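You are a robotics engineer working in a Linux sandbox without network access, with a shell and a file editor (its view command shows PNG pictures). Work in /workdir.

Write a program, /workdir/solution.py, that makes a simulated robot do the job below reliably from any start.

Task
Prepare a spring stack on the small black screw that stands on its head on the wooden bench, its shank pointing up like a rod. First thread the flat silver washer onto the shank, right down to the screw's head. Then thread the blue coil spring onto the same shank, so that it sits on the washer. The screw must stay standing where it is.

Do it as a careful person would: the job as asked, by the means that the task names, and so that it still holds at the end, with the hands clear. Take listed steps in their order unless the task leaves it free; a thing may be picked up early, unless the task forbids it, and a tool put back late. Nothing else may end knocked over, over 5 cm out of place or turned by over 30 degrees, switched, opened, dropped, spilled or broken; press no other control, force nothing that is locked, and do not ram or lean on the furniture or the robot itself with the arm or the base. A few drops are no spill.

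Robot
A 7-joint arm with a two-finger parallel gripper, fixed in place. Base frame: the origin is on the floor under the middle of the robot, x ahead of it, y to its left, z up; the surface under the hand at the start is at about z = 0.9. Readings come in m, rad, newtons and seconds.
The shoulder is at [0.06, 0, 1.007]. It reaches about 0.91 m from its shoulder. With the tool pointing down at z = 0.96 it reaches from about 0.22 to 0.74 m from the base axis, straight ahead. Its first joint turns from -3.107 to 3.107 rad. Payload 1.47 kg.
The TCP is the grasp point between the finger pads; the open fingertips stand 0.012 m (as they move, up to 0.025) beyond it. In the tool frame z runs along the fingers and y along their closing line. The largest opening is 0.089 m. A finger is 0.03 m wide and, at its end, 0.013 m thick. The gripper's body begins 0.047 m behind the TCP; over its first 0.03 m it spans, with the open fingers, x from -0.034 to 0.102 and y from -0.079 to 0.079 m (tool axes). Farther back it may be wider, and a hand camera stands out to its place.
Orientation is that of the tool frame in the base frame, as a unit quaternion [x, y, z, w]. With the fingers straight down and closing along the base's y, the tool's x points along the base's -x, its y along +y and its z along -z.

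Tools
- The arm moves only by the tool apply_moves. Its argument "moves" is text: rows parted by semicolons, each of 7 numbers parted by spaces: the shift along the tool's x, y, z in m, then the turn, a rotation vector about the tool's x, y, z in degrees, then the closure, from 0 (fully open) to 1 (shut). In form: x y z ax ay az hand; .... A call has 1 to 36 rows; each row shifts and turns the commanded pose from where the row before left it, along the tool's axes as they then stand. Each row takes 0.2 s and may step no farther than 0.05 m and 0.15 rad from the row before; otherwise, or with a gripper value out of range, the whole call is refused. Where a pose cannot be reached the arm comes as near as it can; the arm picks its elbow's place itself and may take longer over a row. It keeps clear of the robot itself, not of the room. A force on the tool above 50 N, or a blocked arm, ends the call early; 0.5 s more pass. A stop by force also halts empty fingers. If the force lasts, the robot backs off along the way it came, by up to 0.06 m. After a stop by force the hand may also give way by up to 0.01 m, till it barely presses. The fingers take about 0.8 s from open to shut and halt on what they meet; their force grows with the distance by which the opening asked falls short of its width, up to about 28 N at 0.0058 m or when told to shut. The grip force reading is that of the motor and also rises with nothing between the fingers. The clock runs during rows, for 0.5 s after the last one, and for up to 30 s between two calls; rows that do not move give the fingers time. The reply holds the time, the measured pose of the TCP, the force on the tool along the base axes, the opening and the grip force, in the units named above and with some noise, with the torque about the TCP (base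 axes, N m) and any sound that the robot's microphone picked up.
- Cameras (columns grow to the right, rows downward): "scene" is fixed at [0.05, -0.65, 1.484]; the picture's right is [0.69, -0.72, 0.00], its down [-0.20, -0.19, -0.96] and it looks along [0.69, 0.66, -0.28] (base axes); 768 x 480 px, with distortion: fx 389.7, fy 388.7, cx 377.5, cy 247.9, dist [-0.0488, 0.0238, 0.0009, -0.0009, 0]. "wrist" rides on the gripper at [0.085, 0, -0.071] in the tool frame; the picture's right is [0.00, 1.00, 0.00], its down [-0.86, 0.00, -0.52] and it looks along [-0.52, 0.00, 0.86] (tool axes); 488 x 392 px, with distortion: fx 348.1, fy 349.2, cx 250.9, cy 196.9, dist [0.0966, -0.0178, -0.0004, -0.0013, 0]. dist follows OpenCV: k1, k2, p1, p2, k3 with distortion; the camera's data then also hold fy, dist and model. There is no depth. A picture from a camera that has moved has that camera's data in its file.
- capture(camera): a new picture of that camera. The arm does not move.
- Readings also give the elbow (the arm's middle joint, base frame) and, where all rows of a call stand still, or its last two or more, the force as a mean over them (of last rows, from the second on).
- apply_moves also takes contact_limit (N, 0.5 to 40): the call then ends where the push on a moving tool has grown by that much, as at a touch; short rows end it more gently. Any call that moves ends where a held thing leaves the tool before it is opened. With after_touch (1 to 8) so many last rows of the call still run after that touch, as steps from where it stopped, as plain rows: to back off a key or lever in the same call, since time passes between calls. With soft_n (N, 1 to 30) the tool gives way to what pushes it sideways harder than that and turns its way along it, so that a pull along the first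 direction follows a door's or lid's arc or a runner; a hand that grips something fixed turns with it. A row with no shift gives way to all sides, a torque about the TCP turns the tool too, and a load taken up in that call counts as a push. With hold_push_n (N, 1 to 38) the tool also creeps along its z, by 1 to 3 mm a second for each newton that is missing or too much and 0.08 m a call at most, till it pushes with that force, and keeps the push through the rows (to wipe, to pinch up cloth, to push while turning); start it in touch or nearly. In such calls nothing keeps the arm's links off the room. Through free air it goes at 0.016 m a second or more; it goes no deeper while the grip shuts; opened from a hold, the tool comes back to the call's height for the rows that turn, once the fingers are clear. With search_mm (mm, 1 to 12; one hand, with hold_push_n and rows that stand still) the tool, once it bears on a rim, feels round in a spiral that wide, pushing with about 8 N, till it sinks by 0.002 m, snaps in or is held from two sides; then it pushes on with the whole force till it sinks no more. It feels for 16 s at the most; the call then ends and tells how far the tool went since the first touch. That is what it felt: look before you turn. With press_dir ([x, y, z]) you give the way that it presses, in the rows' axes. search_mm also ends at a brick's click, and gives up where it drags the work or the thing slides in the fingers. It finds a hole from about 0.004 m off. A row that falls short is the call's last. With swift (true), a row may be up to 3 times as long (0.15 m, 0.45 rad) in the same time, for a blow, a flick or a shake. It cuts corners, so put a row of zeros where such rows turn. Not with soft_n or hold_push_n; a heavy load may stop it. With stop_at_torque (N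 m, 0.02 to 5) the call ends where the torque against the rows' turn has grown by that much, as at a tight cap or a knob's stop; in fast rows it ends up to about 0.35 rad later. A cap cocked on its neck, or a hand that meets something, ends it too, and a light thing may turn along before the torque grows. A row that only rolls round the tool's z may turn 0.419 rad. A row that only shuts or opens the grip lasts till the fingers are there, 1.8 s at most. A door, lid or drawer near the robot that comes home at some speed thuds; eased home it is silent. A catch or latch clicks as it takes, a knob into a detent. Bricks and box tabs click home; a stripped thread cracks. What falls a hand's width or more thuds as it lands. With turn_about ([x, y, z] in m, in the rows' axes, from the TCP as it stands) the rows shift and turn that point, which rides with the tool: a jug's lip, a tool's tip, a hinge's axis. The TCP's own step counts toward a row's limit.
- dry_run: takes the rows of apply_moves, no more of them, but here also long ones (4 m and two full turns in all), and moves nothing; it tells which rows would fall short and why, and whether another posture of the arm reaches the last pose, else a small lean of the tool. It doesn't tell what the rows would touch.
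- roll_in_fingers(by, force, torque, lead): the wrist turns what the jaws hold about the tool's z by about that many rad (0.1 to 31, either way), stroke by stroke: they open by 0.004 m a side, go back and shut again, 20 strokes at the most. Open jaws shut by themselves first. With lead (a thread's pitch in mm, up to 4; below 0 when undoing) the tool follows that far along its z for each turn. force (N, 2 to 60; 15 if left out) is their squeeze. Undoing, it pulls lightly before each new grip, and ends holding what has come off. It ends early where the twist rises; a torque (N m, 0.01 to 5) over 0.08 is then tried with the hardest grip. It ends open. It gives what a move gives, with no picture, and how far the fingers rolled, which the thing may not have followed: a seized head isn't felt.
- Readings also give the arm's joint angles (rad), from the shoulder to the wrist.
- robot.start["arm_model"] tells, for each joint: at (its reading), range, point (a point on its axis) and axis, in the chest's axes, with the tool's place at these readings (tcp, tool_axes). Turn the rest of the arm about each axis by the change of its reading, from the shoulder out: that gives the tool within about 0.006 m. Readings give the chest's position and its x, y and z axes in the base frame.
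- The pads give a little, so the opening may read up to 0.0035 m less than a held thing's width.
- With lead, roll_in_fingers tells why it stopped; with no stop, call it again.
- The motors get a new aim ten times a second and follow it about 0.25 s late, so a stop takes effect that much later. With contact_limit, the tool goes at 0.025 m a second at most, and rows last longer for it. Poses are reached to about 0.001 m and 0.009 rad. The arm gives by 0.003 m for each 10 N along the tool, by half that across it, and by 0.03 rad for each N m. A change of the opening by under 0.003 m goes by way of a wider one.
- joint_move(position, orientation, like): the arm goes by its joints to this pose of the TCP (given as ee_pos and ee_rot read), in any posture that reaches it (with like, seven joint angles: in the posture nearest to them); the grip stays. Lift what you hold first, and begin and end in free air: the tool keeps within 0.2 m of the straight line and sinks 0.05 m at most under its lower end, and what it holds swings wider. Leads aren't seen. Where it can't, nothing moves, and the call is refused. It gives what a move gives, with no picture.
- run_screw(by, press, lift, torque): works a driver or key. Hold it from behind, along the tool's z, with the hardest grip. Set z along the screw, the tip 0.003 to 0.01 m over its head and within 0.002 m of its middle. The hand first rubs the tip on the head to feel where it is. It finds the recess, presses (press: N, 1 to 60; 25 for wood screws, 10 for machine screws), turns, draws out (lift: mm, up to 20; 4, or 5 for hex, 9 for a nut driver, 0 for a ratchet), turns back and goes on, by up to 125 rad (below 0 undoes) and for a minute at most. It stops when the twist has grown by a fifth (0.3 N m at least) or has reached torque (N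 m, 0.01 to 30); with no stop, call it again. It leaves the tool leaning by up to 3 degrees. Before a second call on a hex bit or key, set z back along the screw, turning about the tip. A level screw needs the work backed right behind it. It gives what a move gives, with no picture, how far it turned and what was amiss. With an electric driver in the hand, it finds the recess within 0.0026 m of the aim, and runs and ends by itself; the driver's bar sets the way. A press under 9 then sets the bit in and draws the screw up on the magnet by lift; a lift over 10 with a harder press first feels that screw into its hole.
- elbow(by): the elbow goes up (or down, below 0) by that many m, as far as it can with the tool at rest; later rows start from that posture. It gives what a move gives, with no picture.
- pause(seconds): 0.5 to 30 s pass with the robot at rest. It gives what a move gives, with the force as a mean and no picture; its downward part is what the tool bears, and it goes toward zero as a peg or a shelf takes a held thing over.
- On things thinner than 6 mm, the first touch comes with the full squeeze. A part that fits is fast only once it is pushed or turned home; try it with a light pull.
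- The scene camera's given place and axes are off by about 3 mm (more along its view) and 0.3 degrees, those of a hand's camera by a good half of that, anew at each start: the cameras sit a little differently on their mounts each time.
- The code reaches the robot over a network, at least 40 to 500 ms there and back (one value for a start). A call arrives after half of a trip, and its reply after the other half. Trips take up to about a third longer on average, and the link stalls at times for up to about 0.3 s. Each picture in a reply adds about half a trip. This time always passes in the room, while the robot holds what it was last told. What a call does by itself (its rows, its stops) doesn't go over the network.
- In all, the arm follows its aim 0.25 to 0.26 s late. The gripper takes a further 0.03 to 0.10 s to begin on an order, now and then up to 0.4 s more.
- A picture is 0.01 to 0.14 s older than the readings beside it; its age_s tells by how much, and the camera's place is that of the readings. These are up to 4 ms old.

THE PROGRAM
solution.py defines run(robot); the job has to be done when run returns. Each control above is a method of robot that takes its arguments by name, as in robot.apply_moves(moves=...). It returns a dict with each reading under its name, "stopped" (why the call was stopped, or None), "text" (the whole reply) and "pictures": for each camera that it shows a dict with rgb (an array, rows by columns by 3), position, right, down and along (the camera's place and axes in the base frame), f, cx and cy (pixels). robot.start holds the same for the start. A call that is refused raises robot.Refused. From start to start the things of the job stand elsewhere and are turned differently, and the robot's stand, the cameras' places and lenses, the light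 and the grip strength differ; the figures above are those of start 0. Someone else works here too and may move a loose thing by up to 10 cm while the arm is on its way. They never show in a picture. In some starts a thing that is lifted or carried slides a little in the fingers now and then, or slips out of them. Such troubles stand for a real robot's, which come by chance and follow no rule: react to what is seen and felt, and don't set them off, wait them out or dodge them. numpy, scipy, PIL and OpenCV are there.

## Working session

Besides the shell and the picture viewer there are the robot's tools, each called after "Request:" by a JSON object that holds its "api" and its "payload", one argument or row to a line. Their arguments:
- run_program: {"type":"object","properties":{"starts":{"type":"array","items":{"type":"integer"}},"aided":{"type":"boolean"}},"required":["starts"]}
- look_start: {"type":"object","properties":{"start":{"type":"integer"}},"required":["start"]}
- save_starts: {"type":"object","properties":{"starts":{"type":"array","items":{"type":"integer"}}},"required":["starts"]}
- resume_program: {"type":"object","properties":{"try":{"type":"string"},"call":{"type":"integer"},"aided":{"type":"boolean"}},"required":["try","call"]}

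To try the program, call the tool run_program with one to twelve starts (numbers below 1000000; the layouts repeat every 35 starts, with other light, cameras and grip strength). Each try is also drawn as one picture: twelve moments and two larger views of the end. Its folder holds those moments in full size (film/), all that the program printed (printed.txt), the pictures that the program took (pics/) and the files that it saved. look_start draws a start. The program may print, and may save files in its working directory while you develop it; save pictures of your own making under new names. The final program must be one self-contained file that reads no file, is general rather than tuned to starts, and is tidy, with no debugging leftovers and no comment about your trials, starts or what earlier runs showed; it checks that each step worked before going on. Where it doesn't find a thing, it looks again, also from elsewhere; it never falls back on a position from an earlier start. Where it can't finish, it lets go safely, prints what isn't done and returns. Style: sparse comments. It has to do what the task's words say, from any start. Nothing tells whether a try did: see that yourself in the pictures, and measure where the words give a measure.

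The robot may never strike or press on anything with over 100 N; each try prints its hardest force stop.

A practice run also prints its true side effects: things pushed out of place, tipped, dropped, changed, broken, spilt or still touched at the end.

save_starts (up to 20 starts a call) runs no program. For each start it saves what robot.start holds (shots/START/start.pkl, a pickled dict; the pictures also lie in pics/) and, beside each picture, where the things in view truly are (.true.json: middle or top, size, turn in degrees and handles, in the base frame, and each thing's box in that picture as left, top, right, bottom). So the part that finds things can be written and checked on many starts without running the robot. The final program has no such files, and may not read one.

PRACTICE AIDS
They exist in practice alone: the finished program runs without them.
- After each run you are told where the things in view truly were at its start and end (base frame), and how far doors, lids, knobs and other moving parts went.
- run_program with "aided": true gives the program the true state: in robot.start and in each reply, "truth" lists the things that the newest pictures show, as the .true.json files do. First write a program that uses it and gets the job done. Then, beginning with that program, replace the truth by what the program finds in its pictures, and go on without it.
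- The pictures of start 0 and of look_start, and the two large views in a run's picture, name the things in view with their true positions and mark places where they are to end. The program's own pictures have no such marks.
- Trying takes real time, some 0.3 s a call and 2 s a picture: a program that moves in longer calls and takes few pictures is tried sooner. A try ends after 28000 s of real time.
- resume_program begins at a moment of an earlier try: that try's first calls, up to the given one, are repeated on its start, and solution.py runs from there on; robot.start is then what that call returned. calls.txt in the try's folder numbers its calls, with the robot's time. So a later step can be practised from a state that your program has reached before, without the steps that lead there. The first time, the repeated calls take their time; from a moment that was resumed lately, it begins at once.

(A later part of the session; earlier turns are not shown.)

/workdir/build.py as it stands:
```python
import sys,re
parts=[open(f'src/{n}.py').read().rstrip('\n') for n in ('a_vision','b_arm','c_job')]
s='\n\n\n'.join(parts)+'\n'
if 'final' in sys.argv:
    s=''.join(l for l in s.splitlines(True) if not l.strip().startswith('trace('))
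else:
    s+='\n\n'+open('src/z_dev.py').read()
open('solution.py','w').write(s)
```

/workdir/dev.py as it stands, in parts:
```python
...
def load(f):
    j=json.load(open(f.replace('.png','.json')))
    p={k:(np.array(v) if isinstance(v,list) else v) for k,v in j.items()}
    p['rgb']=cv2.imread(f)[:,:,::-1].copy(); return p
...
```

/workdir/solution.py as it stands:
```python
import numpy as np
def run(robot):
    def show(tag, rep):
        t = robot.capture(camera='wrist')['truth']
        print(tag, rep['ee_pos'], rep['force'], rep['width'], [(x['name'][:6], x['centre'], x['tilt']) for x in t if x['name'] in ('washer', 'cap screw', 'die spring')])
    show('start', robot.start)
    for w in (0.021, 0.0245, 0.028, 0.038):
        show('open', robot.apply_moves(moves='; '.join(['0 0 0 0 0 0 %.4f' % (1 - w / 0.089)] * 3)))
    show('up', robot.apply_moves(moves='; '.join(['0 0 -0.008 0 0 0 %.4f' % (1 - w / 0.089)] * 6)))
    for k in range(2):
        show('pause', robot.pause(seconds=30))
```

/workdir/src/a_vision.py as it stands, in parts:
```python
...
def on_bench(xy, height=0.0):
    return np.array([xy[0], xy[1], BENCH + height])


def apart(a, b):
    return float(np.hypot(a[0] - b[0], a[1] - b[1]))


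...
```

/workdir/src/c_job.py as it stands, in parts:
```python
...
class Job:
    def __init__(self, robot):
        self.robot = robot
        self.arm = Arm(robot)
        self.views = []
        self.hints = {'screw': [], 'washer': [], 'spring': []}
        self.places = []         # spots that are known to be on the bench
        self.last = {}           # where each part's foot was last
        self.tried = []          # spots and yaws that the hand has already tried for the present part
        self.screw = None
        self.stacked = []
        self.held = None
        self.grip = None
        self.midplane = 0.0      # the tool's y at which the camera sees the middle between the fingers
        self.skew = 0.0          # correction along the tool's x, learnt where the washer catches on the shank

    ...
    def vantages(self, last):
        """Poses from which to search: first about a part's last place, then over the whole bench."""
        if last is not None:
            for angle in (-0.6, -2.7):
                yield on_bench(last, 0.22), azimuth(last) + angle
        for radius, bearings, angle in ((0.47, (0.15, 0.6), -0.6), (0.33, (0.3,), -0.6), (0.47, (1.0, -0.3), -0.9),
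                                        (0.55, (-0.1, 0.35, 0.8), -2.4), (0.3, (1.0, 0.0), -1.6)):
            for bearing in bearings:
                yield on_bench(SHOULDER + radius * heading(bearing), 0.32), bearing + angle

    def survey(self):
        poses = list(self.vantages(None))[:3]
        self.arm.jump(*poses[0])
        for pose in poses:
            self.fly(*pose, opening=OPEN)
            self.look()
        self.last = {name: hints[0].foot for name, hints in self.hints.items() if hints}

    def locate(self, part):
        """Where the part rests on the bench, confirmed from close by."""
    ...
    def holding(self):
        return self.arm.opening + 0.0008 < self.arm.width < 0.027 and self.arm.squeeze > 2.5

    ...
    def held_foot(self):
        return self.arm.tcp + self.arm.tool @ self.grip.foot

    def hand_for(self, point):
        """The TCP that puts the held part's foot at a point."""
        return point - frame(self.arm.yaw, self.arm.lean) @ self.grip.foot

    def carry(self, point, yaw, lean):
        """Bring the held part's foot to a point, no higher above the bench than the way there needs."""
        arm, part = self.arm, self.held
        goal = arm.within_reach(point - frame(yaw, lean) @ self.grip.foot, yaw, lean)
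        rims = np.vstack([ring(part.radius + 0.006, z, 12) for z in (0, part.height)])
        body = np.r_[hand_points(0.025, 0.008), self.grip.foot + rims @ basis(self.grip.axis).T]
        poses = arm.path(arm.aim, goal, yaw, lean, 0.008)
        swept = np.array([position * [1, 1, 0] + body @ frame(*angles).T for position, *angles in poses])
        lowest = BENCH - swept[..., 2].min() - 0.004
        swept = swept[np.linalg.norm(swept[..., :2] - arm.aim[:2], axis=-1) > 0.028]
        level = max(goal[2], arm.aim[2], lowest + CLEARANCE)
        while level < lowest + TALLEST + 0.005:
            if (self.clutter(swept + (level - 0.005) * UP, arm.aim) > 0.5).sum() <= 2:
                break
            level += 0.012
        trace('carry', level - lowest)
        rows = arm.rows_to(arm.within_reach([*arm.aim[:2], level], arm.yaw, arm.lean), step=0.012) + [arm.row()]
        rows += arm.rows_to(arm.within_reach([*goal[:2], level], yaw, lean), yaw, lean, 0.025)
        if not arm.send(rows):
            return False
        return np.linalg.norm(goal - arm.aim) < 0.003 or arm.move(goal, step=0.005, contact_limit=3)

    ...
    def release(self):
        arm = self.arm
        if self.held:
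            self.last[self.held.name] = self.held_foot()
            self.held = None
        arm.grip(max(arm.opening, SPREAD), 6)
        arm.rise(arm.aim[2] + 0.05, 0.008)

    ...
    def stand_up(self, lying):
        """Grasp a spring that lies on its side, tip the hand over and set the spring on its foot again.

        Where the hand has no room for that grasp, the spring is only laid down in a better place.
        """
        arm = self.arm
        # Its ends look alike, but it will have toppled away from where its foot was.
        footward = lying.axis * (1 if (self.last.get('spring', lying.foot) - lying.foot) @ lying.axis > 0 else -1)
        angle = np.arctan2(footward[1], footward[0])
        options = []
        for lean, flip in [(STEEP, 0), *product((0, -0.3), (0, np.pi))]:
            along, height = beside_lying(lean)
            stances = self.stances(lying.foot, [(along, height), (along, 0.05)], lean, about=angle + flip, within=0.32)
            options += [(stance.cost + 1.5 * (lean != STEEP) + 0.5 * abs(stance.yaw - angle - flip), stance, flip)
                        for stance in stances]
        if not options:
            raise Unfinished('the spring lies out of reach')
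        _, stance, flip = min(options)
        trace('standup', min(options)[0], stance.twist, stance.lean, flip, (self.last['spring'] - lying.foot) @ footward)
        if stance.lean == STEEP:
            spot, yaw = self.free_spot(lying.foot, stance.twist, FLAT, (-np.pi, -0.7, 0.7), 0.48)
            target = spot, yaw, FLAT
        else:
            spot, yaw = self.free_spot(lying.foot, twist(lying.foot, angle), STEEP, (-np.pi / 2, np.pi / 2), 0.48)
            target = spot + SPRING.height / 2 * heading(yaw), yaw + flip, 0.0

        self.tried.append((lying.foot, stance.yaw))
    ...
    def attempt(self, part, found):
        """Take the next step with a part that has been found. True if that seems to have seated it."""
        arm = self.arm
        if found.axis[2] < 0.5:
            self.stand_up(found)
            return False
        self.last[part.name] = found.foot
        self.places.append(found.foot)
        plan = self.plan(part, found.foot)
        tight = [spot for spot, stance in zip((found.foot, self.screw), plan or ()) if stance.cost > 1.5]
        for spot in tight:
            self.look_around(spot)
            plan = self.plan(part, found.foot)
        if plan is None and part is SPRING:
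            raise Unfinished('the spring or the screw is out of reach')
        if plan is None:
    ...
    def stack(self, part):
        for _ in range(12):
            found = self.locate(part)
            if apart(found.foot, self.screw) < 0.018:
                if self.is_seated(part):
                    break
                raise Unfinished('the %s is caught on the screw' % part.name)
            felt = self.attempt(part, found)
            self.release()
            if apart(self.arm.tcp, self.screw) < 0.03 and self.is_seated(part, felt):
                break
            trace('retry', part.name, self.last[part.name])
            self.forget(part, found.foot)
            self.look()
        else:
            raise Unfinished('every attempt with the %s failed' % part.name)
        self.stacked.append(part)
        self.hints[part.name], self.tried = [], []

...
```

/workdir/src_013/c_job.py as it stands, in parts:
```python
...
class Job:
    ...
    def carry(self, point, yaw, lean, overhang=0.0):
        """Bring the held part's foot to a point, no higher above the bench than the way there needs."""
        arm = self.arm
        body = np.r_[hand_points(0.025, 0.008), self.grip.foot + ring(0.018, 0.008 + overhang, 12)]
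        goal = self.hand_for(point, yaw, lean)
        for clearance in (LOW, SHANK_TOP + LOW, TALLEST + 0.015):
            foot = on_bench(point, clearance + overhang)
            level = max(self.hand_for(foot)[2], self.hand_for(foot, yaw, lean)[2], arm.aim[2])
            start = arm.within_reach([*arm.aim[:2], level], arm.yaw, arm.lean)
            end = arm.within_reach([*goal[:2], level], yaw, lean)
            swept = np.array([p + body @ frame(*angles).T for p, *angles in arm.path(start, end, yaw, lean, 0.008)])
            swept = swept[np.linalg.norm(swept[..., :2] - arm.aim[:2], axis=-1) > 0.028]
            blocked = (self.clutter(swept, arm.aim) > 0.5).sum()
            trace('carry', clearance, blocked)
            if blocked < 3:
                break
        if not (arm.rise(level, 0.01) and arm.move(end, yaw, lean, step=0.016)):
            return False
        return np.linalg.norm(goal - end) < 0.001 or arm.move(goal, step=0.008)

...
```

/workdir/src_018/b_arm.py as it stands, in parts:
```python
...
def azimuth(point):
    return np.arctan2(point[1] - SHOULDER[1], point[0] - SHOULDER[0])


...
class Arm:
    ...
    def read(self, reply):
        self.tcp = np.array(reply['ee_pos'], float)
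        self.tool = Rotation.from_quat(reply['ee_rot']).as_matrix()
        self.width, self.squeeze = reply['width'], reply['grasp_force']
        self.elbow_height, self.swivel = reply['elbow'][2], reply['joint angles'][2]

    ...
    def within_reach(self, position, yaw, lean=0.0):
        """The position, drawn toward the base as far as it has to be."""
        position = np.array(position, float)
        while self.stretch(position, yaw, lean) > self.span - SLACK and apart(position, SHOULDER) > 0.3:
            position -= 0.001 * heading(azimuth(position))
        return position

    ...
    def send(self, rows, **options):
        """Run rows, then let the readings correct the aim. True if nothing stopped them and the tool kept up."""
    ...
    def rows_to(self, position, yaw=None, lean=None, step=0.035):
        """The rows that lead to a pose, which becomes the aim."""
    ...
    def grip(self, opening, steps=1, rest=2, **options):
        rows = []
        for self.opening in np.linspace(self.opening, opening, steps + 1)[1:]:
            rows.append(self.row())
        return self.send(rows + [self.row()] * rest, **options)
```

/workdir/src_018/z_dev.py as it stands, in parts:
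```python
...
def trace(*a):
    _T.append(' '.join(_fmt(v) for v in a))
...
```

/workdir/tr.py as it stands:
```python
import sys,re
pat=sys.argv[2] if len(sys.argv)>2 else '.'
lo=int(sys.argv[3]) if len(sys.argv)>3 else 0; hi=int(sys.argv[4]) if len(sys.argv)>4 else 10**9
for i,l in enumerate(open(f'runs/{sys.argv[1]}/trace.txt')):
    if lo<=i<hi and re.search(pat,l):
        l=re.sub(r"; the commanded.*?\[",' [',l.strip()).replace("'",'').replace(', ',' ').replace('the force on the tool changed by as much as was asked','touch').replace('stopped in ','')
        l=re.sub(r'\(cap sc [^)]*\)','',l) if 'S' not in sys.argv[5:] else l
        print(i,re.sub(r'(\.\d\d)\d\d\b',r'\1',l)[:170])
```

```bash
cd /workdir && sed -i 's/        for _ in range(12):\n            found/XX/' src/c_job.py && python - <<'E'
f='src/c_job.py'; s=open(f).read()
a="""        for _ in range(12):
            found = self.locate(part)"""
assert a in s; open(f,'w').write(s.replace(a,a.replace('12','20')))
E
python build.py && python - <<'E'
import glob,re
for d in sorted(glob.glob('runs/01[2-8]*')+glob.glob('runs/020*'),key=lambda d:int(d.split('start')[1])):
    try: L=open(d+'/trace.txt').read().splitlines()
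    except: continue
    n=0
    for l in L:
        m=re.search(r'left the tool.*?\[([^\]]*)\]',l)
        if m and float(m.group(1).split(',')[2])>945: n+=1
    sh=sum(1 for l in L if l.startswith('match') and float(l.split()[1])<0.3)
    if n or sh: print(d[5:],n,sh,end=' | ')
E
```

```text
012_start1 1 1 | 013_start1 3 1 | 012_start2 1 1 | 012_start4 1 0 | 016_start6 2 0 | 012_start9 1 0 | 014_start9 2 1 | 013_start9 1 0 | 012_start12 2 0 | 013_start15 2 2 | 012_start19 3 0 | 013_start19 3 1 | 016_start21 3 0 | 016_start28 1 0 | 017_start116 1 0 | 018_start219 1 0 | 020_start1005 5 0 | 
```

Request:
{"api": "run_program", "payload": {
  "starts": [1,2,4,6,9,12,15,19,21,28,219,1005],
  "aided": true
}}

```text
start 1: the program ran to its end; ended at 244 s after 117 calls; force stops 0; side effects: none; picture: runs/022_start1/film.png
truly, at the start (base frame, m): washer middle [0.654, 0.305, 0.901], turned -157.0 degrees; cap screw middle [0.66, 0.254, 0.915], turned -153.0 degrees; die spring middle [0.511, 0.08, 0.919], turned 170.0 degrees; red shop rag middle [0.318, 0.346, 0.903]
truly, at the end (base frame, m): washer middle [0.66, 0.254, 0.911], turned 155.0 degrees; cap screw middle [0.66, 0.254, 0.915], turned -153.0 degrees; die spring middle [0.66, 0.254, 0.931], turned 179.0 degrees; o-ring middle [0.773, 0.264, 0.902], turned -135.0 degrees; inspection stamp middle [0.785, 0.389, 0.934], turned -45.0 degrees; felt oil dauber middle [0.863, 0.311, 0.943], turned -135.0 degrees; blue parts bin middle [0.752, 0.045, 0.93], turned -45.0 degrees; blue ink pad middle [0.7, 0.474, 0.906], turned -45.0 degrees; felt oil pad middle [0.94, 0.234, 0.91], turned -135.0 degrees; red shop rag middle [0.318, 0.346, 0.903]; route card middle [0.544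, 0.601, 0.901], turned -41.0 degrees; paint brush middle [0.978, 0.059, 0.908], turned -42.0 degrees; green parts bin middle [0.879, -0.083, 0.93], turned -45.0 degrees
The washer and the spring are on the screw.
t 244.0 retries 3

start 2: the program ran to its end; ended at 329 s after 174 calls; force stops 0; side effects: none; picture: runs/022_start2/film.png
truly, at the start (base frame, m): washer middle [0.566, 0.342, 0.901], turned 83.0 degrees; cap screw middle [0.555, 0.217, 0.915], turned 157.0 degrees; die spring middle [0.627, 0.298, 0.919], turned -29.0 degrees; red shop rag middle [0.354, 0.382, 0.903]
truly, at the end (base frame, m): washer middle [0.555, 0.217, 0.911], turned 69.0 degrees; cap screw middle [0.555, 0.217, 0.915], turned 157.0 degrees; die spring middle [0.556, 0.216, 0.931], turned -150.0 degrees; left finishing bench drawer middle [0.612, 0.158, 0.778], slid to 0.0 (shut 0.0, open 0.415); red shop rag middle [0.354, 0.382, 0.903]; blue ink pad middle [0.735, 0.509, 0.906], turned -45.0 degrees
truly, parts that move: left finishing bench drawer slides from 0 (shut) to 415 (open) mm: 0 at the start, 0 to 0 on the way, 0 at the end
The washer and the spring are on the screw.
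t 329.2 retries 8

start 4: the program ran to its end; ended at 105 s after 59 calls; force stops 0; side effects: none; picture: runs/022_start4/film.png
truly, at the start (base frame, m): washer middle [0.515, 0.294, 0.901], turned 83.0 degrees; cap screw middle [0.472, 0.219, 0.915], turned -94.0 degrees; die spring middle [0.468, 0.041, 0.919], turned 179.0 degrees
truly, at the end (base frame, m): washer middle [0.472, 0.218, 0.911], turned 78.0 degrees; cap screw middle [0.472, 0.219, 0.915], turned -94.0 degrees; die spring middle [0.472, 0.218, 0.931], turned -163.0 degrees; o-ring middle [0.688, 0.25, 0.902], turned -135.0 degrees; red shop rag middle [0.283, 0.382, 0.903]; blue parts bin middle [0.667, 0.031, 0.93], turned -45.0 degrees; left finishing bench drawer middle [0.541, 0.158, 0.778], slid to 0.0 (shut 0.0, open 0.415); cracked rusty washer middle [0.658, 0.004, 0.905], turned 35.0 degrees; inspection stamp middle [0.749, 0.424, 0.934], turned -45.0 degrees; blue ink pad middle [0.665, 0.509, 0.906], turned -45.0 degrees
truly, parts that move: left finishing bench drawer slides from 0 (shut) to 415 (open) mm: 0 at the start, 0 to 0 on the way, 0 at the end
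The washer and the spring are on the screw.
t 104.7 retries 0

start 6: the program ran to its end; ended at 110 s after 59 calls; force stops 0; side effects: none; picture: runs/022_start6/film.png
truly, at the start (base frame, m): washer middle [0.551, 0.316, 0.901], turned 150.0 degrees; cap screw middle [0.564, 0.196, 0.915], turned 91.0 degrees; die spring middle [0.624, 0.238, 0.919], turned -150.0 degrees; red shop rag middle [0.318, 0.346, 0.903]
truly, at the end (base frame, m): washer middle [0.563, 0.196, 0.911], turned 142.0 degrees; cap screw middle [0.564, 0.196, 0.915], turned 91.0 degrees; die spring middle [0.563, 0.195, 0.931], turned -150.0 degrees; o-ring middle [0.742, 0.233, 0.902], turned -135.0 degrees; blue parts bin middle [0.721, 0.014, 0.93], turned -45.0 degrees; cracked rusty washer middle [0.712, -0.013, 0.905], turned 35.0 degrees; inspection stamp middle [0.785, 0.389, 0.934], turned -45.0 degrees; red shop rag middle [0.318, 0.346, 0.903]; felt oil dauber middle [0.863, 0.311, 0.943], turned -135.0 degrees; blue ink pad middle [0.7, 0.474, 0.906], turned -45.0 degrees; felt oil pad middle [0.94, 0.234, 0.91], turned -135.0 degrees; route card middle [0.544, 0.601, 0.901], turned -41.0 degrees; green parts bin middle [0.848, -0.114, 0.93], turned -45.0 degrees
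The washer and the spring are on the screw.
t 109.8 retries 0

start 9: the program ran to its end; ended at 125 s after 64 calls; force stops 0; side effects: none; picture: runs/022_start9/film.png
truly, at the start (base frame, m): washer middle [0.638, 0.236, 0.901], turned 3.0 degrees; cap screw middle [0.689, 0.005, 0.915], turned 1.0 degrees; die spring middle [0.791, 0.066, 0.919], turned -168.0 degrees
truly, at the end (base frame, m): washer middle [0.69, 0.005, 0.911], turned -23.0 degrees; cap screw middle [0.689, 0.005, 0.915], turned 1.0 degrees; die spring middle [0.691, 0.006, 0.931], turned -173.0 degrees; blue parts bin middle [0.815, -0.107, 0.93], turned -45.0 degrees; cracked rusty washer middle [0.825, -0.075, 0.905], turned -95.0 degrees; cracked rusty washer middle [0.806, -0.134, 0.905], turned 35.0 degrees; o-ring middle [0.836, 0.112, 0.902], turned -135.0 degrees; green parts bin middle [0.942, -0.235, 0.93], turned -45.0 degrees; paint brush middle [1.041, -0.093, 0.908], turned -42.0 degrees; felt oil pad middle [1.011, 0.234, 0.91], turned -135.0 degrees; inspection stamp middle [0.856, 0.389, 0.934], turned -45.0 degrees
The washer and the spring are on the screw.
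t 124.9 retries 0

start 12: the program ran to its end; ended at 148 s after 81 calls; force stops 0; side effects: none; picture: runs/022_start12/film.png
truly, at the start (base frame, m): washer middle [0.647, 0.199, 0.901], turned 59.0 degrees; cap screw middle [0.645, 0.118, 0.915], turned 110.0 degrees; die spring middle [0.727, 0.181, 0.919], turned -15.0 degrees
truly, at the end (base frame, m): washer middle [0.646, 0.119, 0.911], turned 58.0 degrees; cap screw middle [0.645, 0.118, 0.915], turned 110.0 degrees; die spring middle [0.646, 0.118, 0.931], turned -12.0 degrees; blue parts bin middle [0.771, -0.006, 0.93], turned -45.0 degrees; cracked rusty washer middle [0.782, 0.026, 0.905], turned -95.0 degrees; o-ring middle [0.793, 0.213, 0.902], turned -135.0 degrees; cracked rusty washer middle [0.763, -0.033, 0.905], turned 35.0 degrees; left finishing bench drawer middle [0.612, 0.088, 0.778], slid to 0.0 (shut 0.0, open 0.415); inspection stamp middle [0.82, 0.354, 0.934], turned -45.0 degrees; felt oil dauber middle [0.898, 0.276, 0.943], turned -135.0 degrees; blue ink pad middle [0.735, 0.439, 0.906], turned -45.0 degrees; felt oil pad middle [0.976, 0.198, 0.91], turned -135.0 degrees; green parts bin middle [0.899, -0.133, 0.93], turned -45.0 degrees; red shop rag middle [0.354, 0.311, 0.903]; paint brush middle [0.998, 0.008, 0.908], turned -42.0 degrees
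truly, parts that move: left finishing bench drawer slides from 0 (shut) to 415 (open) mm: 0 at the start, 0 to 0 on the way, 0 at the end
The washer and the spring are on the screw.
t 148.4 retries 1

start 15: the program ran to its end; ended at 272 s after 130 calls; force stops 0; side effects: spring tipped; picture: runs/022_start15/film.png
truly, at the start (base frame, m): washer middle [0.504, 0.381, 0.901], turned -46.0 degrees; cap screw middle [0.555, 0.25, 0.915], turned 65.0 degrees; die spring middle [0.36, 0.162, 0.919], turned 117.0 degrees
truly, at the end (base frame, m): washer middle [0.555, 0.25, 0.911], turned -63.0 degrees; cap screw middle [0.555, 0.25, 0.915], turned 65.0 degrees; die spring middle [0.555, 0.25, 0.931], turned 51.0 degrees; o-ring middle [0.721, 0.212, 0.902], turned -135.0 degrees; red shop rag middle [0.318, 0.346, 0.903]; inspection stamp middle [0.785, 0.389, 0.934], turned -45.0 degrees; blue ink pad middle [0.7, 0.474, 0.906], turned -45.0 degrees; blue parts bin middle [0.699, -0.008, 0.93], turned -45.0 degrees; felt oil dauber middle [0.863, 0.311, 0.943], turned -135.0 degrees; route card middle [0.544, 0.601, 0.901], turned -41.0 degrees; felt oil pad middle [0.94, 0.234, 0.91], turned -135.0 degrees
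truly, parts that move: left finishing bench drawer slides from 0 (shut) to 415 (open) mm: 0 at the start, 0 to 0 on the way, 0 at the end
The washer and the spring are on the screw.
t 271.8 retries 5

start 19: the program ran to its end; ended at 116 s after 60 calls; force stops 0; side effects: none; picture: runs/022_start19/film.png
truly, at the start (base frame, m): washer middle [0.636, 0.302, 0.901], turned -13.0 degrees; cap screw middle [0.594, 0.078, 0.915], turned 35.0 degrees; die spring middle [0.538, 0.093, 0.919], turned 144.0 degrees; red shop rag middle [0.283, 0.311, 0.903]
truly, at the end (base frame, m): washer middle [0.594, 0.078, 0.911], turned -13.0 degrees; cap screw middle [0.594, 0.078, 0.915], turned 35.0 degrees; die spring middle [0.594, 0.079, 0.931], turned 141.0 degrees; blue parts bin middle [0.677, -0.03, 0.93], turned -45.0 degrees; cracked rusty washer middle [0.688, 0.002, 0.905], turned -95.0 degrees; cracked rusty washer middle [0.669, -0.057, 0.905], turned 35.0 degrees; o-ring middle [0.699, 0.19, 0.902], turned -135.0 degrees; left finishing bench drawer middle [0.541, 0.088, 0.778], slid to 0.0 (shut 0.0, open 0.415); felt oil dauber middle [0.827, 0.276, 0.943], turned -135.0 degrees; inspection stamp middle [0.749, 0.354, 0.934], turned -45.0 degrees; green parts bin middle [0.805, -0.157, 0.93], turned -45.0 degrees; paint brush middle [0.904, -0.015, 0.908], turned -42.0 degrees; felt oil pad middle [0.905, 0.198, 0.91], turned -135.0 degrees; blue ink pad middle [0.665, 0.439, 0.906], turned -45.0 degrees; red shop rag middle [0.283, 0.311, 0.903]
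truly, parts that move: left finishing bench drawer slides from 0 (shut) to 415 (open) mm: 0 at the start, 0 to 0 on the way, 0 at the end
The washer and the spring are on the screw.
t 116.3 retries 0

start 21: the program ran to its end; ended at 300 s after 151 calls; force stops 0; side effects: washer tipped; picture: runs/022_start21/film.png
truly, at the start (base frame, m): washer middle [0.629, 0.242, 0.901], turned 168.0 degrees; cap screw middle [0.585, 0.113, 0.915], turned -55.0 degrees; die spring middle [0.554, 0.214, 0.919], turned 116.0 degrees; red shop rag middle [0.354, 0.382, 0.903]
truly, at the end (base frame, m): washer middle [0.585, 0.114, 0.911], turned 131.0 degrees; cap screw middle [0.585, 0.113, 0.915], turned -55.0 degrees; die spring middle [0.586, 0.113, 0.931], turned 112.0 degrees; o-ring middle [0.702, 0.193, 0.902], turned -135.0 degrees; cracked rusty washer middle [0.692, 0.006, 0.905], turned -95.0 degrees; blue parts bin middle [0.681, -0.026, 0.93], turned -45.0 degrees; left finishing bench drawer middle [0.612, 0.158, 0.778], slid to 0.0 (shut 0.0, open 0.415); green parts bin middle [0.808, -0.153, 0.93], turned -45.0 degrees; paint brush middle [0.907, -0.012, 0.908], turned -42.0 degrees; red shop rag middle [0.354, 0.382, 0.903]; felt oil dauber middle [0.898, 0.347, 0.943], turned -135.0 degrees
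truly, parts that move: left finishing bench drawer slides from 0 (shut) to 415 (open) mm: 0 at the start, 0 to 0 on the way, 0 at the end
The washer and the spring are on the screw.
t 299.9 retries 4

start 28: the program ran to its end; ended at 225 s after 123 calls; force stops 0; side effects: none; picture: runs/022_start28/film.png
truly, at the start (base frame, m): washer middle [0.576, 0.121, 0.901], turned 5.0 degrees; cap screw middle [0.58, -0.04, 0.915], turned 17.0 degrees; die spring middle [0.553, 0.003, 0.919], turned 50.0 degrees
truly, at the end (base frame, m): washer middle [0.58, -0.04, 0.911], turned 18.0 degrees; cap screw middle [0.58, -0.04, 0.915], turned 17.0 degrees; die spring middle [0.579, -0.039, 0.931], turned 41.0 degrees; blue parts bin middle [0.659, -0.119, 0.93], turned -45.0 degrees; cracked rusty washer middle [0.67, -0.087, 0.905], turned -95.0 degrees; cracked rusty washer middle [0.65, -0.146, 0.905], turned 35.0 degrees; o-ring middle [0.68, 0.1, 0.902], turned -135.0 degrees; left finishing bench drawer middle [0.612, 0.087, 0.778], slid to 0.0 (shut 0.0, open 0.415); green parts bin middle [0.786, -0.246, 0.93], turned -45.0 degrees; paint brush middle [0.885, -0.105, 0.908], turned -42.0 degrees
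truly, parts that move: left finishing bench drawer slides from 0 (shut) to 415 (open) mm: 0 at the start, 0 to 0 on the way, 0 at the end
The washer and the spring are on the screw.
t 224.9 retries 2

start 219: the program ran to its end; ended at 116 s after 62 calls; force stops 0; side effects: none; picture: runs/022_start219/film.png
truly, at the start (base frame, m): washer middle [0.639, 0.235, 0.901], turned 3.0 degrees; cap screw middle [0.689, 0.005, 0.915], turned 1.0 degrees; die spring middle [0.791, 0.066, 0.919], turned -168.0 degrees; red shop rag middle [0.389, 0.346, 0.903]
truly, at the end (base frame, m): washer middle [0.689, 0.004, 0.911], turned -14.0 degrees; cap screw middle [0.689, 0.005, 0.915], turned 1.0 degrees; die spring middle [0.689, 0.004, 0.931], turned -177.0 degrees; blue parts bin middle [0.815, -0.107, 0.93], turned -45.0 degrees; o-ring middle [0.836, 0.112, 0.902], turned -135.0 degrees; green parts bin middle [0.942, -0.235, 0.93], turned -45.0 degrees; paint brush middle [1.041, -0.093, 0.908], turned -42.0 degrees; felt oil dauber middle [0.933, 0.311, 0.943], turned -135.0 degrees; felt oil pad middle [1.011, 0.233, 0.91], turned -135.0 degrees; inspection stamp middle [0.856, 0.389, 0.934], turned -45.0 degrees
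The washer and the spring are on the screw.
t 115.6 retries 0

start 1005: the program ran to its end; ended at 138 s after 69 calls; force stops 0; side effects: none; picture: runs/022_start1005/film.png
truly, at the start (base frame, m): washer middle [0.583, 0.174, 0.901], turned -101.0 degrees; cap screw middle [0.641, 0.071, 0.915], turned 17.0 degrees; die spring middle [0.35, 0.17, 0.919], turned -49.0 degrees; red shop rag middle [0.354, 0.382, 0.903]; o-ring middle [0.679, 0.171, 0.902], turned -135.0 degrees
truly, at the end (base frame, m): washer middle [0.64, 0.07, 0.911], turned -110.0 degrees; cap screw middle [0.641, 0.071, 0.915], turned 17.0 degrees; die spring middle [0.641, 0.07, 0.931], turned -49.0 degrees; cracked rusty washer middle [0.669, -0.017, 0.905], turned -95.0 degrees; blue parts bin middle [0.658, -0.049, 0.93], turned -45.0 degrees; o-ring middle [0.679, 0.171, 0.902], turned -135.0 degrees; cracked rusty washer middle [0.65, -0.076, 0.905], turned 35.0 degrees; paint brush middle [0.885, -0.034, 0.908], turned -42.0 degrees; green parts bin middle [0.786, -0.176, 0.93], turned -45.0 degrees; felt oil dauber middle [0.898, 0.347, 0.943], turned -135.0 degrees; felt oil pad middle [0.976, 0.269, 0.91], turned -135.0 degrees; inspection stamp middle [0.82, 0.424, 0.934], turned -45.0 degrees
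The washer and the spring are on the screw.
t 137.6 retries 0
```

```bash
cd /workdir && for s in 15 21; do echo == $s; python tr.py 022_start$s 'held|grasp|left the|seat |down|standup|raked|match|retry|carry|spot|located|plan' 0 400 | cut -c1-130; python tr.py 022_start$s 'pic' 0 400 S | sed 's/.*t \([0-9.]*\) \[[^]]*\]/\1/' | awk '{k=$0; sub(/^[0-9.]* /,"",k); if(k!=p)print; p=k}' | cut -c1-150; done
```

```text
== 15
4 located screw [552.8 249.0 900.0] [0.0 0.0 1000.0] 1.00
6 located washer [502.7 383.6 900.0] [0.0 0.0 1000.0] 1.00
7 plan [0.01 0.0 -2.51 -3.23 0.0 0.0 0.0 -2.83 -3.3 0.0 0.0]
15 grasp [504.7 383.7 925.4] 0.02 10.30
16 carry 0.04
18 held [-2.0 -1.5 25.4] 0.01 0.90
21 seat [0.3 0.5 10.0] True
25 located spring [360.8 163.3 900.0] [0.0 0.0 1000.0] 0.99
26 plan [0.24 0.23 2.36 -4.42 0.0 0.0 0.0 2.36 -4.4 0.0 0.0]
33 grasp [360.6 162.2 934.1] 0.02 11.90
35 carry 0.06
36 STOP call 51 row 14: the held thing left the tool [499.2 225.1 989.4] [-0.6 0.2 -2.8] 0.02
37 retry spring [499.8 225.9 955.3]
40 located spring [437.4 167.2 900.0] [797.9 -602.7 0.0] 1.00
41 standup 1.50 -1.06 -0.30 0 0.01
42 spot 0.42 [529.1 317.0 900.0] -4.23
43 grasp [442.2 162.6 930.8] 0.02 15.70
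44 carry 0.01
45 STOP call 61 row 16: the held thing left the tool [477.9 229.6 956.6] [-0.6 0.6 -0.5] 0.02
46 down [471.8 216.2 940.0]
47 retry spring [471.8 216.2 940.0]
51 located spring [451.1 225.7 900.0] [-106.4 994.3 0.0] 1.00
52 standup 1.50 -1.98 -0.30 0 0.01
53 spot 0.56 [360.8 163.3 900.0] -4.87
54 grasp [451.6 218.6 931.0] 0.02 15.30
55 carry 0.03
56 STOP call 74 row 8: the held thing left the tool [447.5 216.9 969.7] [1.0 0.6 0.4] 0.02
57 down [446.2 204.9 951.2]
58 retry spring [446.2 204.9 951.2]
61 located spring [456.5 225.8 900.0] [-83.8 996.5 0.0] 1.00
62 standup 1.58 -4.98 0 3.14 0.02
63 spot 0.55 [360.8 163.3 900.0] -4.87
64 grasp [456.5 226.4 926.6] 0.02 11.30
65 carry 0.04
67 down [354.8 181.5 912.7]
68 retry spring [354.8 181.5 912.7]
71 located spring [358.9 166.7 900.0] [-327.4 944.9 0.0] 1.00
72 standup 0.10 -4.88 0.42 0 0.01
73 spot 0.44 [458.1 206.8 900.0] -0.70
74 grasp [362.0 158.7 932.2] 0.02 14.20
75 carry 0.01
77 down [457.7 207.4 900.7]
78 retry spring [457.7 207.4 900.7]
81 located spring [455.3 207.3 900.0] [0.0 0.0 1000.0] 1.00
82 plan [0.0 0.0 -0.16 -0.64 0.0 0.0 0.0 -0.16 -0.62 0.0 0.0]
89 grasp [455.5 208.1 933.9] 0.02 12.30
91 carry 0.06
93 match 0.76
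96 seat [0.0 -0.2 12.2] True
2.40
5.40
8.60
13.50 (washer [0.504 0.381 0.901] 0) (cap sc [0.555 0.25 0.915] 0) (die sp [0.36 0.162 0.919] 0)
11 pick washer [503.3 383.3 900.0] 1.00
36.00 (washer [0.504 0.381 0.901] 0) (cap sc [0.555 0.25 0.915] 0) (die sp [0.36 0.162 0.919] 0)
13 pick washer [503.4 383.0 900.0] 1.00
49.80 (washer [0.555 0.25 0.946] 0) (cap sc [0.555 0.25 0.915] 0) (die sp [0.36 0.162 0.919] 0)
64.30 (washer [0.555 0.25 0.911] 0) (cap sc [0.555 0.25 0.915] 0) (die sp [0.36 0.162 0.919] 0)
30 pick spring [360.8 162.2 900.0] 0.90
83.20 (washer [0.555 0.25 0.911] 0) (cap sc [0.555 0.25 0.915] 0) (die sp [0.36 0.162 0.919] 0)
32 pick spring [360.6 162.4 900.0] 0.87
89.10 (washer [0.555 0.25 0.911] 0) (cap sc [0.555 0.25 0.915] 0) (die sp [0.36 0.162 0.919] 0)
97.10 (washer [0.555 0.25 0.911] 0) (cap sc [0.555 0.25 0.915] 0) (die sp [0.437 0.166 0.912] 91)
124.20 (washer [0.555 0.25 0.911] 0) (cap sc [0.555 0.25 0.915] 0) (die sp [0.454 0.226 0.912] 91)
151.50 (washer [0.555 0.25 0.911] 0) (cap sc [0.555 0.25 0.915] 0) (die sp [0.46 0.225 0.912] 90)
187.80 (washer [0.555 0.25 0.911] 0) (cap sc [0.555 0.25 0.915] 0) (die sp [0.362 0.166 0.912] 90)
227.30 (washer [0.555 0.25 0.911] 0) (cap sc [0.555 0.25 0.915] 0) (die sp [0.457 0.208 0.919] 180)
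86 pick spring [455.1 207.8 900.0] 0.95
246.00 (washer [0.555 0.25 0.911] 0) (cap sc [0.555 0.25 0.915] 0) (die sp [0.457 0.208 0.919] 180)
88 pick spring [455.4 207.9 900.0] 0.95
251.80 (washer [0.555 0.25 0.911] 0) (cap sc [0.555 0.25 0.915] 0) (die sp [0.457 0.208 0.919] 180)
254.90 (washer [0.555 0.25 0.911] 0) (cap sc [0.555 0.25 0.915] 0) (die sp [0.556 0.249 0.978] 180)
268.70 (washer [0.555 0.25 0.911] 0) (cap sc [0.555 0.25 0.915] 0) (die sp [0.555 0.25 0.931] 179)
== 21
4 located screw [585.0 110.0 900.0] [0.0 0.0 1000.0] 1.00
6 located washer [629.4 239.3 900.0] [0.0 0.0 1000.0] 1.00
7 plan [0.01 0.0 -0.47 -0.87 0.0 0.0 0.0 -0.63 -0.83 0.0 0.0]
12 retry washer [629.4 239.3 900.0]
15 located washer [706.4 285.6 900.0] [0.0 0.0 1000.0] 1.00
16 plan None
18 raked [689.9 277.6 928.9]
19 retry washer [706.4 285.6 900.0]
22 located washer [674.9 271.8 900.0] [0.0 0.0 1000.0] 1.00
23 plan [0.02 0.0 -2.98 -3.4 0.0 0.0 0.0 -3.14 -3.35 0.0 0.0]
31 STOP call 50 row 2: the held thing left the tool [675.1 271.0 925.1] [-0.3 -0.9 0.3] 0.02
32 grasp [675.4 271.2 925.3] 0.02 8.20
33 carry 0.04
35 held [-0.2 -0.5 25.3] 0.02 0.90
36 STOP call 56 row 3: the held thing left the tool [583.6 113.0 963.6] [-0.2 -0.1 -0.4] 0.02
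44 retry washer [583.4 113.4 938.3]
47 located washer [608.4 146.9 900.0] [0.0 0.0 1000.0] 1.00
48 plan [0.01 0.0 -2.04 -2.3 0.0 0.0 0.0 -2.04 -2.25 0.0 0.0]
56 grasp [609.2 148.2 925.1] 0.02 8.90
57 carry 0.04
59 held [-2.8 -0.1 25.1] 0.00 0.89
62 seat [-0.1 0.4 10.0] True
66 located spring [551.7 213.3 900.0] [0.0 0.0 1000.0] 1.00
67 plan [0.01 0.0 -2.04 -2.45 0.0 0.0 0.0 -2.2 -2.41 0.0 0.0]
74 grasp [552.1 212.6 933.8] 0.02 11.90
76 carry 0.06
77 STOP call 113 row 11: the held thing left the tool [582.6 110.5 991.4] [0.7 -0.3 -0.5] 0.02
84 retry spring [582.6 110.6 957.6]
87 located spring [564.8 180.2 900.0] [0.0 0.0 1000.0] 0.95
88 plan [0.0 0.0 2.04 -4.58 0.0 0.0 0.0 1.88 -4.61 0.0 0.0]
95 grasp [565.0 180.5 934.0] 0.02 12.60
97 carry 0.06
99 match 0.72
102 seat [0.0 0.4 12.3] True
1.90
6.30
9.90
15.20 (washer [0.629 0.242 0.901] 0) (cap sc [0.585 0.113 0.915] 0) (die sp [0.554 0.214 0.919] 0)
36.40 (washer [0.705 0.288 0.901] 0) (cap sc [0.585 0.113 0.915] 0) (die sp [0.554 0.214 0.919] 0)
11 pick washer [629.4 239.3 900.0] 0.00
41.80 (washer [0.705 0.288 0.901] 0) (cap sc [0.585 0.113 0.915] 0) (die sp [0.554 0.214 0.919] 0)
71.30 (washer [0.676 0.272 0.901] 0) (cap sc [0.585 0.113 0.915] 0) (die sp [0.554 0.214 0.919] 0)
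27 pick washer [674.8 271.8 900.0] 1.00
96.80 (washer [0.676 0.272 0.901] 0) (cap sc [0.585 0.113 0.915] 0) (die sp [0.554 0.214 0.919] 0)
29 pick washer [674.6 271.8 900.0] 1.00
115.00 (washer [0.586 0.113 0.946] 0) (cap sc [0.585 0.113 0.915] 0) (die sp [0.554 0.214 0.919] 0)
123.80 (washer [0.61 0.148 0.901] 180) (cap sc [0.585 0.112 0.915] 0) (die sp [0.554 0.214 0.919] 0)
52 pick washer [608.1 146.4 900.0] 1.00
163.40 (washer [0.61 0.148 0.901] 180) (cap sc [0.585 0.112 0.915] 0) (die sp [0.554 0.214 0.919] 0)
54 pick washer [608.2 146.6 900.0] 1.00
179.20 (washer [0.584 0.112 0.947] 180) (cap sc [0.585 0.112 0.915] 0) (die sp [0.554 0.214 0.919] 0)
195.40 (washer [0.585 0.114 0.911] 180) (cap sc [0.585 0.113 0.915] 0) (die sp [0.554 0.214 0.919] 0)
71 pick spring [551.7 212.7 900.0] 1.00
216.30 (washer [0.585 0.114 0.911] 180) (cap sc [0.585 0.113 0.915] 0) (die sp [0.554 0.214 0.919] 0)
73 pick spring [551.8 212.8 900.0] 0.95
223.20 (washer [0.585 0.114 0.911] 180) (cap sc [0.585 0.113 0.915] 0) (die sp [0.553 0.215 0.919] 0)
235.00 (washer [0.585 0.114 0.911] 180) (cap sc [0.585 0.113 0.915] 0) (die sp [0.564 0.179 0.919] 0)
92 pick spring [564.7 180.5 900.0] 0.89
271.30 (washer [0.585 0.114 0.911] 180) (cap sc [0.585 0.113 0.915] 0) (die sp [0.564 0.179 0.919] 0)
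94 pick spring [564.2 180.4 900.0] 0.90
277.90 (washer [0.585 0.114 0.911] 180) (cap sc [0.585 0.113 0.915] 0) (die sp [0.565 0.18 0.919] 0)
281.10 (washer [0.585 0.114 0.911] 180) (cap sc [0.585 0.113 0.915] 0) (die sp [0.586 0.113 0.976] 0)
295.90 (washer [0.585 0.114 0.911] 180) (cap sc [0.585 0.113 0.915] 0) (die sp [0.586 0.113 0.931] 0)
```

```bash
cd /workdir && cat > drops.py <<'E'
import glob,pickle,re,sys,numpy as np
from scipy.spatial.transform import Rotation as R
first=True
for d in sorted(sum([glob.glob(f'runs/{p}*') for p in sys.argv[1:]],[])):
    try: log=pickle.load(open(d+'/log.pkl','rb')); mv=pickle.load(open(d+'/moves.pkl','rb'))
    except: continue
    for i,(name,kw,rep) in enumerate(mv):
        if rep['stopped'] and 'left the tool' in rep['stopped'] and rep['ee_pos'][2]>0.945:
            t=rep['clock']; p0=np.array(mv[i-1][2]['ee_pos']); p=np.array(rep['ee_pos'])
            part='die spring' if mv[i-1][2]['width']>0.0243 or any(x['name']=='washer' and x['centre'][2]>0.909 and x['centre'][2]<0.913 for n,r,l in log if l['clock']<t for x in r.get('truth',[]) if 'centre' in x) else 'washer'
            aft=[x for n,r,l in log if l['clock']>t for x in r.get('truth',[]) if x['name']==part]
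            if not aft: continue
            x=aft[0]
            if first and x['tilt']>45: print(x); first=False
            u=(p-p0)[:2]; L=np.linalg.norm(u); u/=L; v=np.array([-u[1],u[0]]); c=np.array(x['centre'])[:2]-p[:2]
            print(d[5:],part[:6],re.search(r'row (\d+)',rep['stopped']).group(1),'/',kw['moves'].count(';')+1,'z%.0f'%(p[2]*1e3-900),'L%.0f'%(L*1e3),'along %.0f side %.0f'%(c@u*1e3,c@v*1e3),'tilt',x['tilt'])
E
python drops.py 014 015 016 017 018 020 022
```

```text
014_start9 washer 15 / 16 z71 L177 along -111 side 1 tilt 0
014_start9 die sp 8 / 9 z93 L13 along -9 side 3 tilt 0
016_start21 washer 1 / 3 z82 L0 along 15 side 54 tilt 0
016_start21 die sp 8 / 11 z92 L9 along -12 side 0 tilt 0
{'name': 'die spring', 'centre': [0.602, 0.165, 0.912], 'size': [0.025, 0.025, 0.038], 'yaw': 84.0, 'tilt': 89, 'foot_top_z': [0.896, 0.928]}
016_start21 die sp 11 / 11 z92 L108 along -47 side 33 tilt 89
016_start28 washer 7 / 12 z82 L15 along -15 side 1 tilt 0
016_start6 washer 9 / 9 z71 L120 along -40 side -1 tilt 0
016_start6 die sp 9 / 9 z95 L43 along -39 side 2 tilt 0
017_start116 washer 10 / 34 z51 L1 along 0 side 1 tilt 0
018_start219 die sp 9 / 12 z89 L19 along -24 side -32 tilt 89
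020_start1005 washer 9 / 9 z70 L119 along -55 side -2 tilt 0
020_start1005 washer 9 / 13 z106 L4 along -2 side -1 tilt 0
020_start1005 washer 4 / 11 z63 L1 along -1 side -0 tilt 0
020_start1005 washer 11 / 11 z70 L105 along -62 side 1 tilt 0
020_start1005 die sp 15 / 19 z90 L162 along -82 side -2 tilt 0
022_start1 washer 6 / 6 z70 L25 along -23 side -1 tilt 0
022_start15 die sp 14 / 15 z89 L152 along -81 side -28 tilt 91
022_start15 die sp 16 / 29 z57 L76 along -14 side 19 tilt 91
022_start15 die sp 8 / 29 z70 L4 along -15 side -3 tilt 90
022_start2 die sp 9 / 11 z94 L33 along -59 side -14 tilt 91
022_start2 die sp 10 / 28 z61 L14 along -19 side 3 tilt 91
022_start2 die sp 13 / 16 z62 L45 along -18 side 18 tilt 91
022_start2 die sp 8 / 27 z61 L3 along -0 side 2 tilt 91
022_start2 die sp 9 / 10 z95 L20 along -21 side 6 tilt 0
022_start21 washer 3 / 3 z64 L1 along -19 side -39 tilt 180
022_start21 die sp 11 / 11 z91 L107 along -71 side 2 tilt 0
022_start28 washer 9 / 12 z82 L57 along -55 side -1 tilt 0
```

```bash
cd /workdir && for s in 2 1 28 12; do echo == $s; python tr.py 022_start$s 'held|left the|seat |down|standup|raked|match|retry|spot|located' 0 400 | cut -c1-110 | sed 's/the held thing left the tool/LEFT/'; done
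```

```text
== 2
4 located screw [554.6 216.7 900.0] [0.0 0.0 1000.0] 1.00
6 located washer [564.7 341.9 900.0] [0.0 0.0 1000.0] 1.00
12 retry washer [564.7 341.9 900.0]
15 located washer [517.0 313.0 900.0] [0.0 0.0 1000.0] 1.00
27 held [-0.9 -1.4 25.2] 0.03 0.86
30 seat [0.2 -0.2 10.0] True
34 located spring [626.0 297.3 900.0] [0.0 0.0 1000.0] 0.96
45 STOP call 65 row 9: LEFT [604.3 272.6 993.9] [0.8 -1.1 1.9] 0.02
46 retry spring [603.5 271.4 959.2]
49 located spring [630.8 325.6 900.0] [981.1 193.6 0.0] 0.99
50 standup 1.50 -3.46 -0.30 0 0.03
51 spot 0.16 [626.0 297.3 900.0] -5.19
56 down [626.2 316.0 922.9]
57 retry spring [626.2 316.0 922.9]
60 located spring [623.9 299.9 900.0] [-24.2 999.7 0.0] 0.99
61 standup 0.00 -5.17 0.42 0 0.01
62 spot 0.51 [564.7 341.9 900.0] -2.66
65 STOP call 87 row 10: LEFT [613.2 299.1 961.0] [-1.0 0.7 -0.3] 0.02
66 down [604.7 320.2 936.2]
67 retry spring [604.7 320.2 936.2]
70 located spring [626.4 286.7 900.0] [75.9 997.1 0.0] 0.99
71 standup 0.16 -5.57 0.42 0 0.03
72 spot 0.36 [559.4 279.1 900.0] -5.10
75 STOP call 98 row 13: LEFT [579.7 288.6 961.8] [-0.8 2.1 -0.6] 0.02
76 down [581.2 293.4 927.1]
77 retry spring [581.2 293.4 927.1]
80 located spring [591.5 267.2 900.0] [360.9 932.6 0.0] 0.99
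81 standup 0.00 -5.54 0.42 0 0.02
82 spot 1.35 [626.0 297.3 900.0] -3.14
85 STOP call 109 row 8: LEFT [590.4 261.0 960.6] [0.1 0.2 -0.4] 0.02
86 down [596.0 286.1 938.9]
87 retry spring [596.0 286.1 938.9]
90 located spring [588.1 263.3 900.0] [463.0 886.3 0.0] 0.99
91 standup 0.30 -5.65 0.42 0 0.02
92 spot 1.26 [608.0 277.1 900.0] -2.98
96 down [608.4 278.4 900.5]
97 retry spring [608.4 278.4 900.5]
100 located spring [606.1 276.7 900.0] [0.0 0.0 1000.0] 1.00
112 STOP call 146 row 9: LEFT [594.2 260.2 994.6] [0.3 -0.7 0.7] 0.02
113 retry spring [593.7 261.6 960.8]
116 located spring [608.8 274.2 900.0] [0.0 0.0 1000.0] 0.94
128 match 0.89
131 seat [0.1 0.3 13.0] True
== 1
4 located screw [659.3 255.1 900.0] [0.0 0.0 1000.0] 1.00
6 located washer [654.2 306.4 900.0] [0.0 0.0 1000.0] 1.00
12 retry washer [654.2 306.4 900.0]
15 located washer [710.8 287.1 900.0] [0.0 0.0 1000.0] 1.00
18 raked [696.9 277.3 929.1]
19 retry washer [710.8 287.1 900.0]
22 located washer [685.2 270.2 900.0] [0.0 0.0 1000.0] 1.00
33 STOP call 52 row 6: LEFT [662.9 256.8 970.1] [-0.3 0.5 0.5] 0.02
40 retry washer [661.6 255.8 944.7]
43 located washer [683.1 271.7 900.0] [0.0 0.0 1000.0] 1.00
55 held [-3.1 -0.9 25.2] 0.02 0.88
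58 seat [0.3 -0.0 10.1] True
62 located spring [511.4 80.9 900.0] [0.0 0.0 1000.0] 0.95
74 match 0.78
77 seat [0.1 0.1 12.6] True
== 28
4 located screw [579.4 -39.8 900.0] [0.0 0.0 1000.0] 1.00
6 located washer [575.8 120.8 900.0] [0.0 0.0 1000.0] 1.00
21 STOP call 35 row 9: LEFT [575.6 65.7 981.6] [-0.5 -0.5 0.2] 0.02
22 retry washer [574.8 66.4 956.3]
25 located washer [573.8 121.0 900.0] [0.0 0.0 1000.0] 1.00
35 STOP call 57 row 1: LEFT [573.4 120.0 931.5] [-0.3 -0.5 -0.3] 0.02
36 retry washer [572.5 120.6 906.3]
39 located washer [572.4 120.0 900.0] [0.0 0.0 1000.0] 1.00
51 held [1.0 -0.3 25.2] 0.02 0.69
54 seat [0.7 -0.8 9.9] True
59 located spring [632.4 27.5 900.0] [0.0 0.0 1000.0] 1.00
75 match 0.72
78 seat [-0.3 0.2 12.7] True
== 12
4 located screw [644.1 117.4 900.0] [0.0 0.0 1000.0] 1.00
6 located washer [646.1 198.9 900.0] [0.0 0.0 1000.0] 1.00
16 STOP call 26 row 3: LEFT [645.9 199.7 939.1] [-0.1 -0.1 -0.2] 0.02
17 retry washer [645.0 200.3 914.0]
20 located washer [646.2 200.9 900.0] [0.0 0.0 1000.0] 1.00
32 held [0.2 0.2 25.3] 0.01 0.84
35 seat [0.2 0.4 9.8] True
39 located spring [726.4 182.4 900.0] [0.0 0.0 1000.0] 0.96
51 match 0.75
54 seat [0.7 0.1 12.6] True
```

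```bash
cd /workdir && python - <<'E'
def rep(f,a,b):
    s=open(f).read(); assert s.count(a)==1,(f,a,s.count(a)); open(f,'w').write(s.replace(a,b))
J='src/c_job.py'
rep(J,"        self.last = {}           # where each part's foot was last","        self.last = {}           # each part's last known foot and axis")
rep(J,"                yield on_bench(last, 0.22), azimuth(last) + angle","                yield on_bench(last.foot, 0.22), azimuth(last.foot) + angle")
rep(J,"self.last = {name: hints[0].foot for name, hints in self.hints.items() if hints}","self.last = {name: hints[0] for name, hints in self.hints.items() if hints}")
rep(J,"        self.last[part.name] = found.foot\n","        self.last[part.name] = found\n")
rep(J,"""        rows = arm.rows_to(arm.within_reach([*arm.aim[:2], level], arm.yaw, arm.lean), step=0.012) + [arm.row()]
        rows += arm.rows_to(arm.within_reach([*goal[:2], level], yaw, lean), yaw, lean, 0.025)
        if not arm.send(rows):
            return False
""","""        start = arm.within_reach([*arm.aim[:2], level], arm.yaw, arm.lean)
        lift = arm.rows_to(start, step=0.012) + [arm.row()]
        travel = arm.rows_to(arm.within_reach([*goal[:2], level], yaw, lean), yaw, lean, 0.025)
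        if not arm.send(lift + travel):
            if not self.holding():
                # The arm halts about three rows beyond the place where the part fell.
                share = 3 * apart(start, goal) / len(travel) / max(apart(start, arm.tcp), 1e-6)
                self.note_loose(min(share, 1) * (start - arm.tcp))
            return False
""")
rep(J,"""    def hand_for(self, point):""","""    def note_loose(self, offset=0.0):
        self.last[self.held.name] = Fit(self.held_foot() + offset, self.arm.tool @ self.grip.axis, 1.0)
        self.held = None

    def hand_for(self, point):""")
rep(J,"""            self.last[self.held.name] = self.held_foot()
            self.held = None
""","""            self.note_loose()
""")
rep(J,"""        # Its ends look alike, but it will have toppled away from where its foot was.
        footward = lying.axis * (1 if (self.last.get('spring', lying.foot) - lying.foot) @ lying.axis > 0 else -1)
""","""        # Its ends look alike, but it will have toppled away from where its foot was, or the way that it leaned.
        last = self.last.get('spring', lying)
        footward = lying.axis * (1 if (last.foot - 0.1 * last.axis - lying.foot) @ lying.axis > 0 else -1)
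""")
rep(J,"flip, (self.last['spring'] - lying.foot) @ footward)","flip, (last.foot - 0.1 * last.axis - lying.foot) @ footward)")
rep(J,"trace('retry', part.name, self.last[part.name])","trace('retry', part.name, *self.last[part.name][:2])")
E
grep -n 'self.last' src/c_job.py; python build.py final; python unused.py;  awk 'length>120{print FILENAME": "FNR": "length}' solution.py; python build.py
```

```text
52:        self.last = {}           # each part's last known foot and axis
94:        self.last = {name: hints[0] for name, hints in self.hints.items() if hints}
98:        vantages = self.vantages(self.last.get(part.name))
277:        self.last[self.held.name] = Fit(self.held_foot() + offset, self.arm.tool @ self.grip.axis, 1.0)
381:        last = self.last.get('spring', lying)
464:        self.last[part.name] = found
500:            trace('retry', part.name, *self.last[part.name][:2])
func run
func __init__
func __init__
func __init__
```

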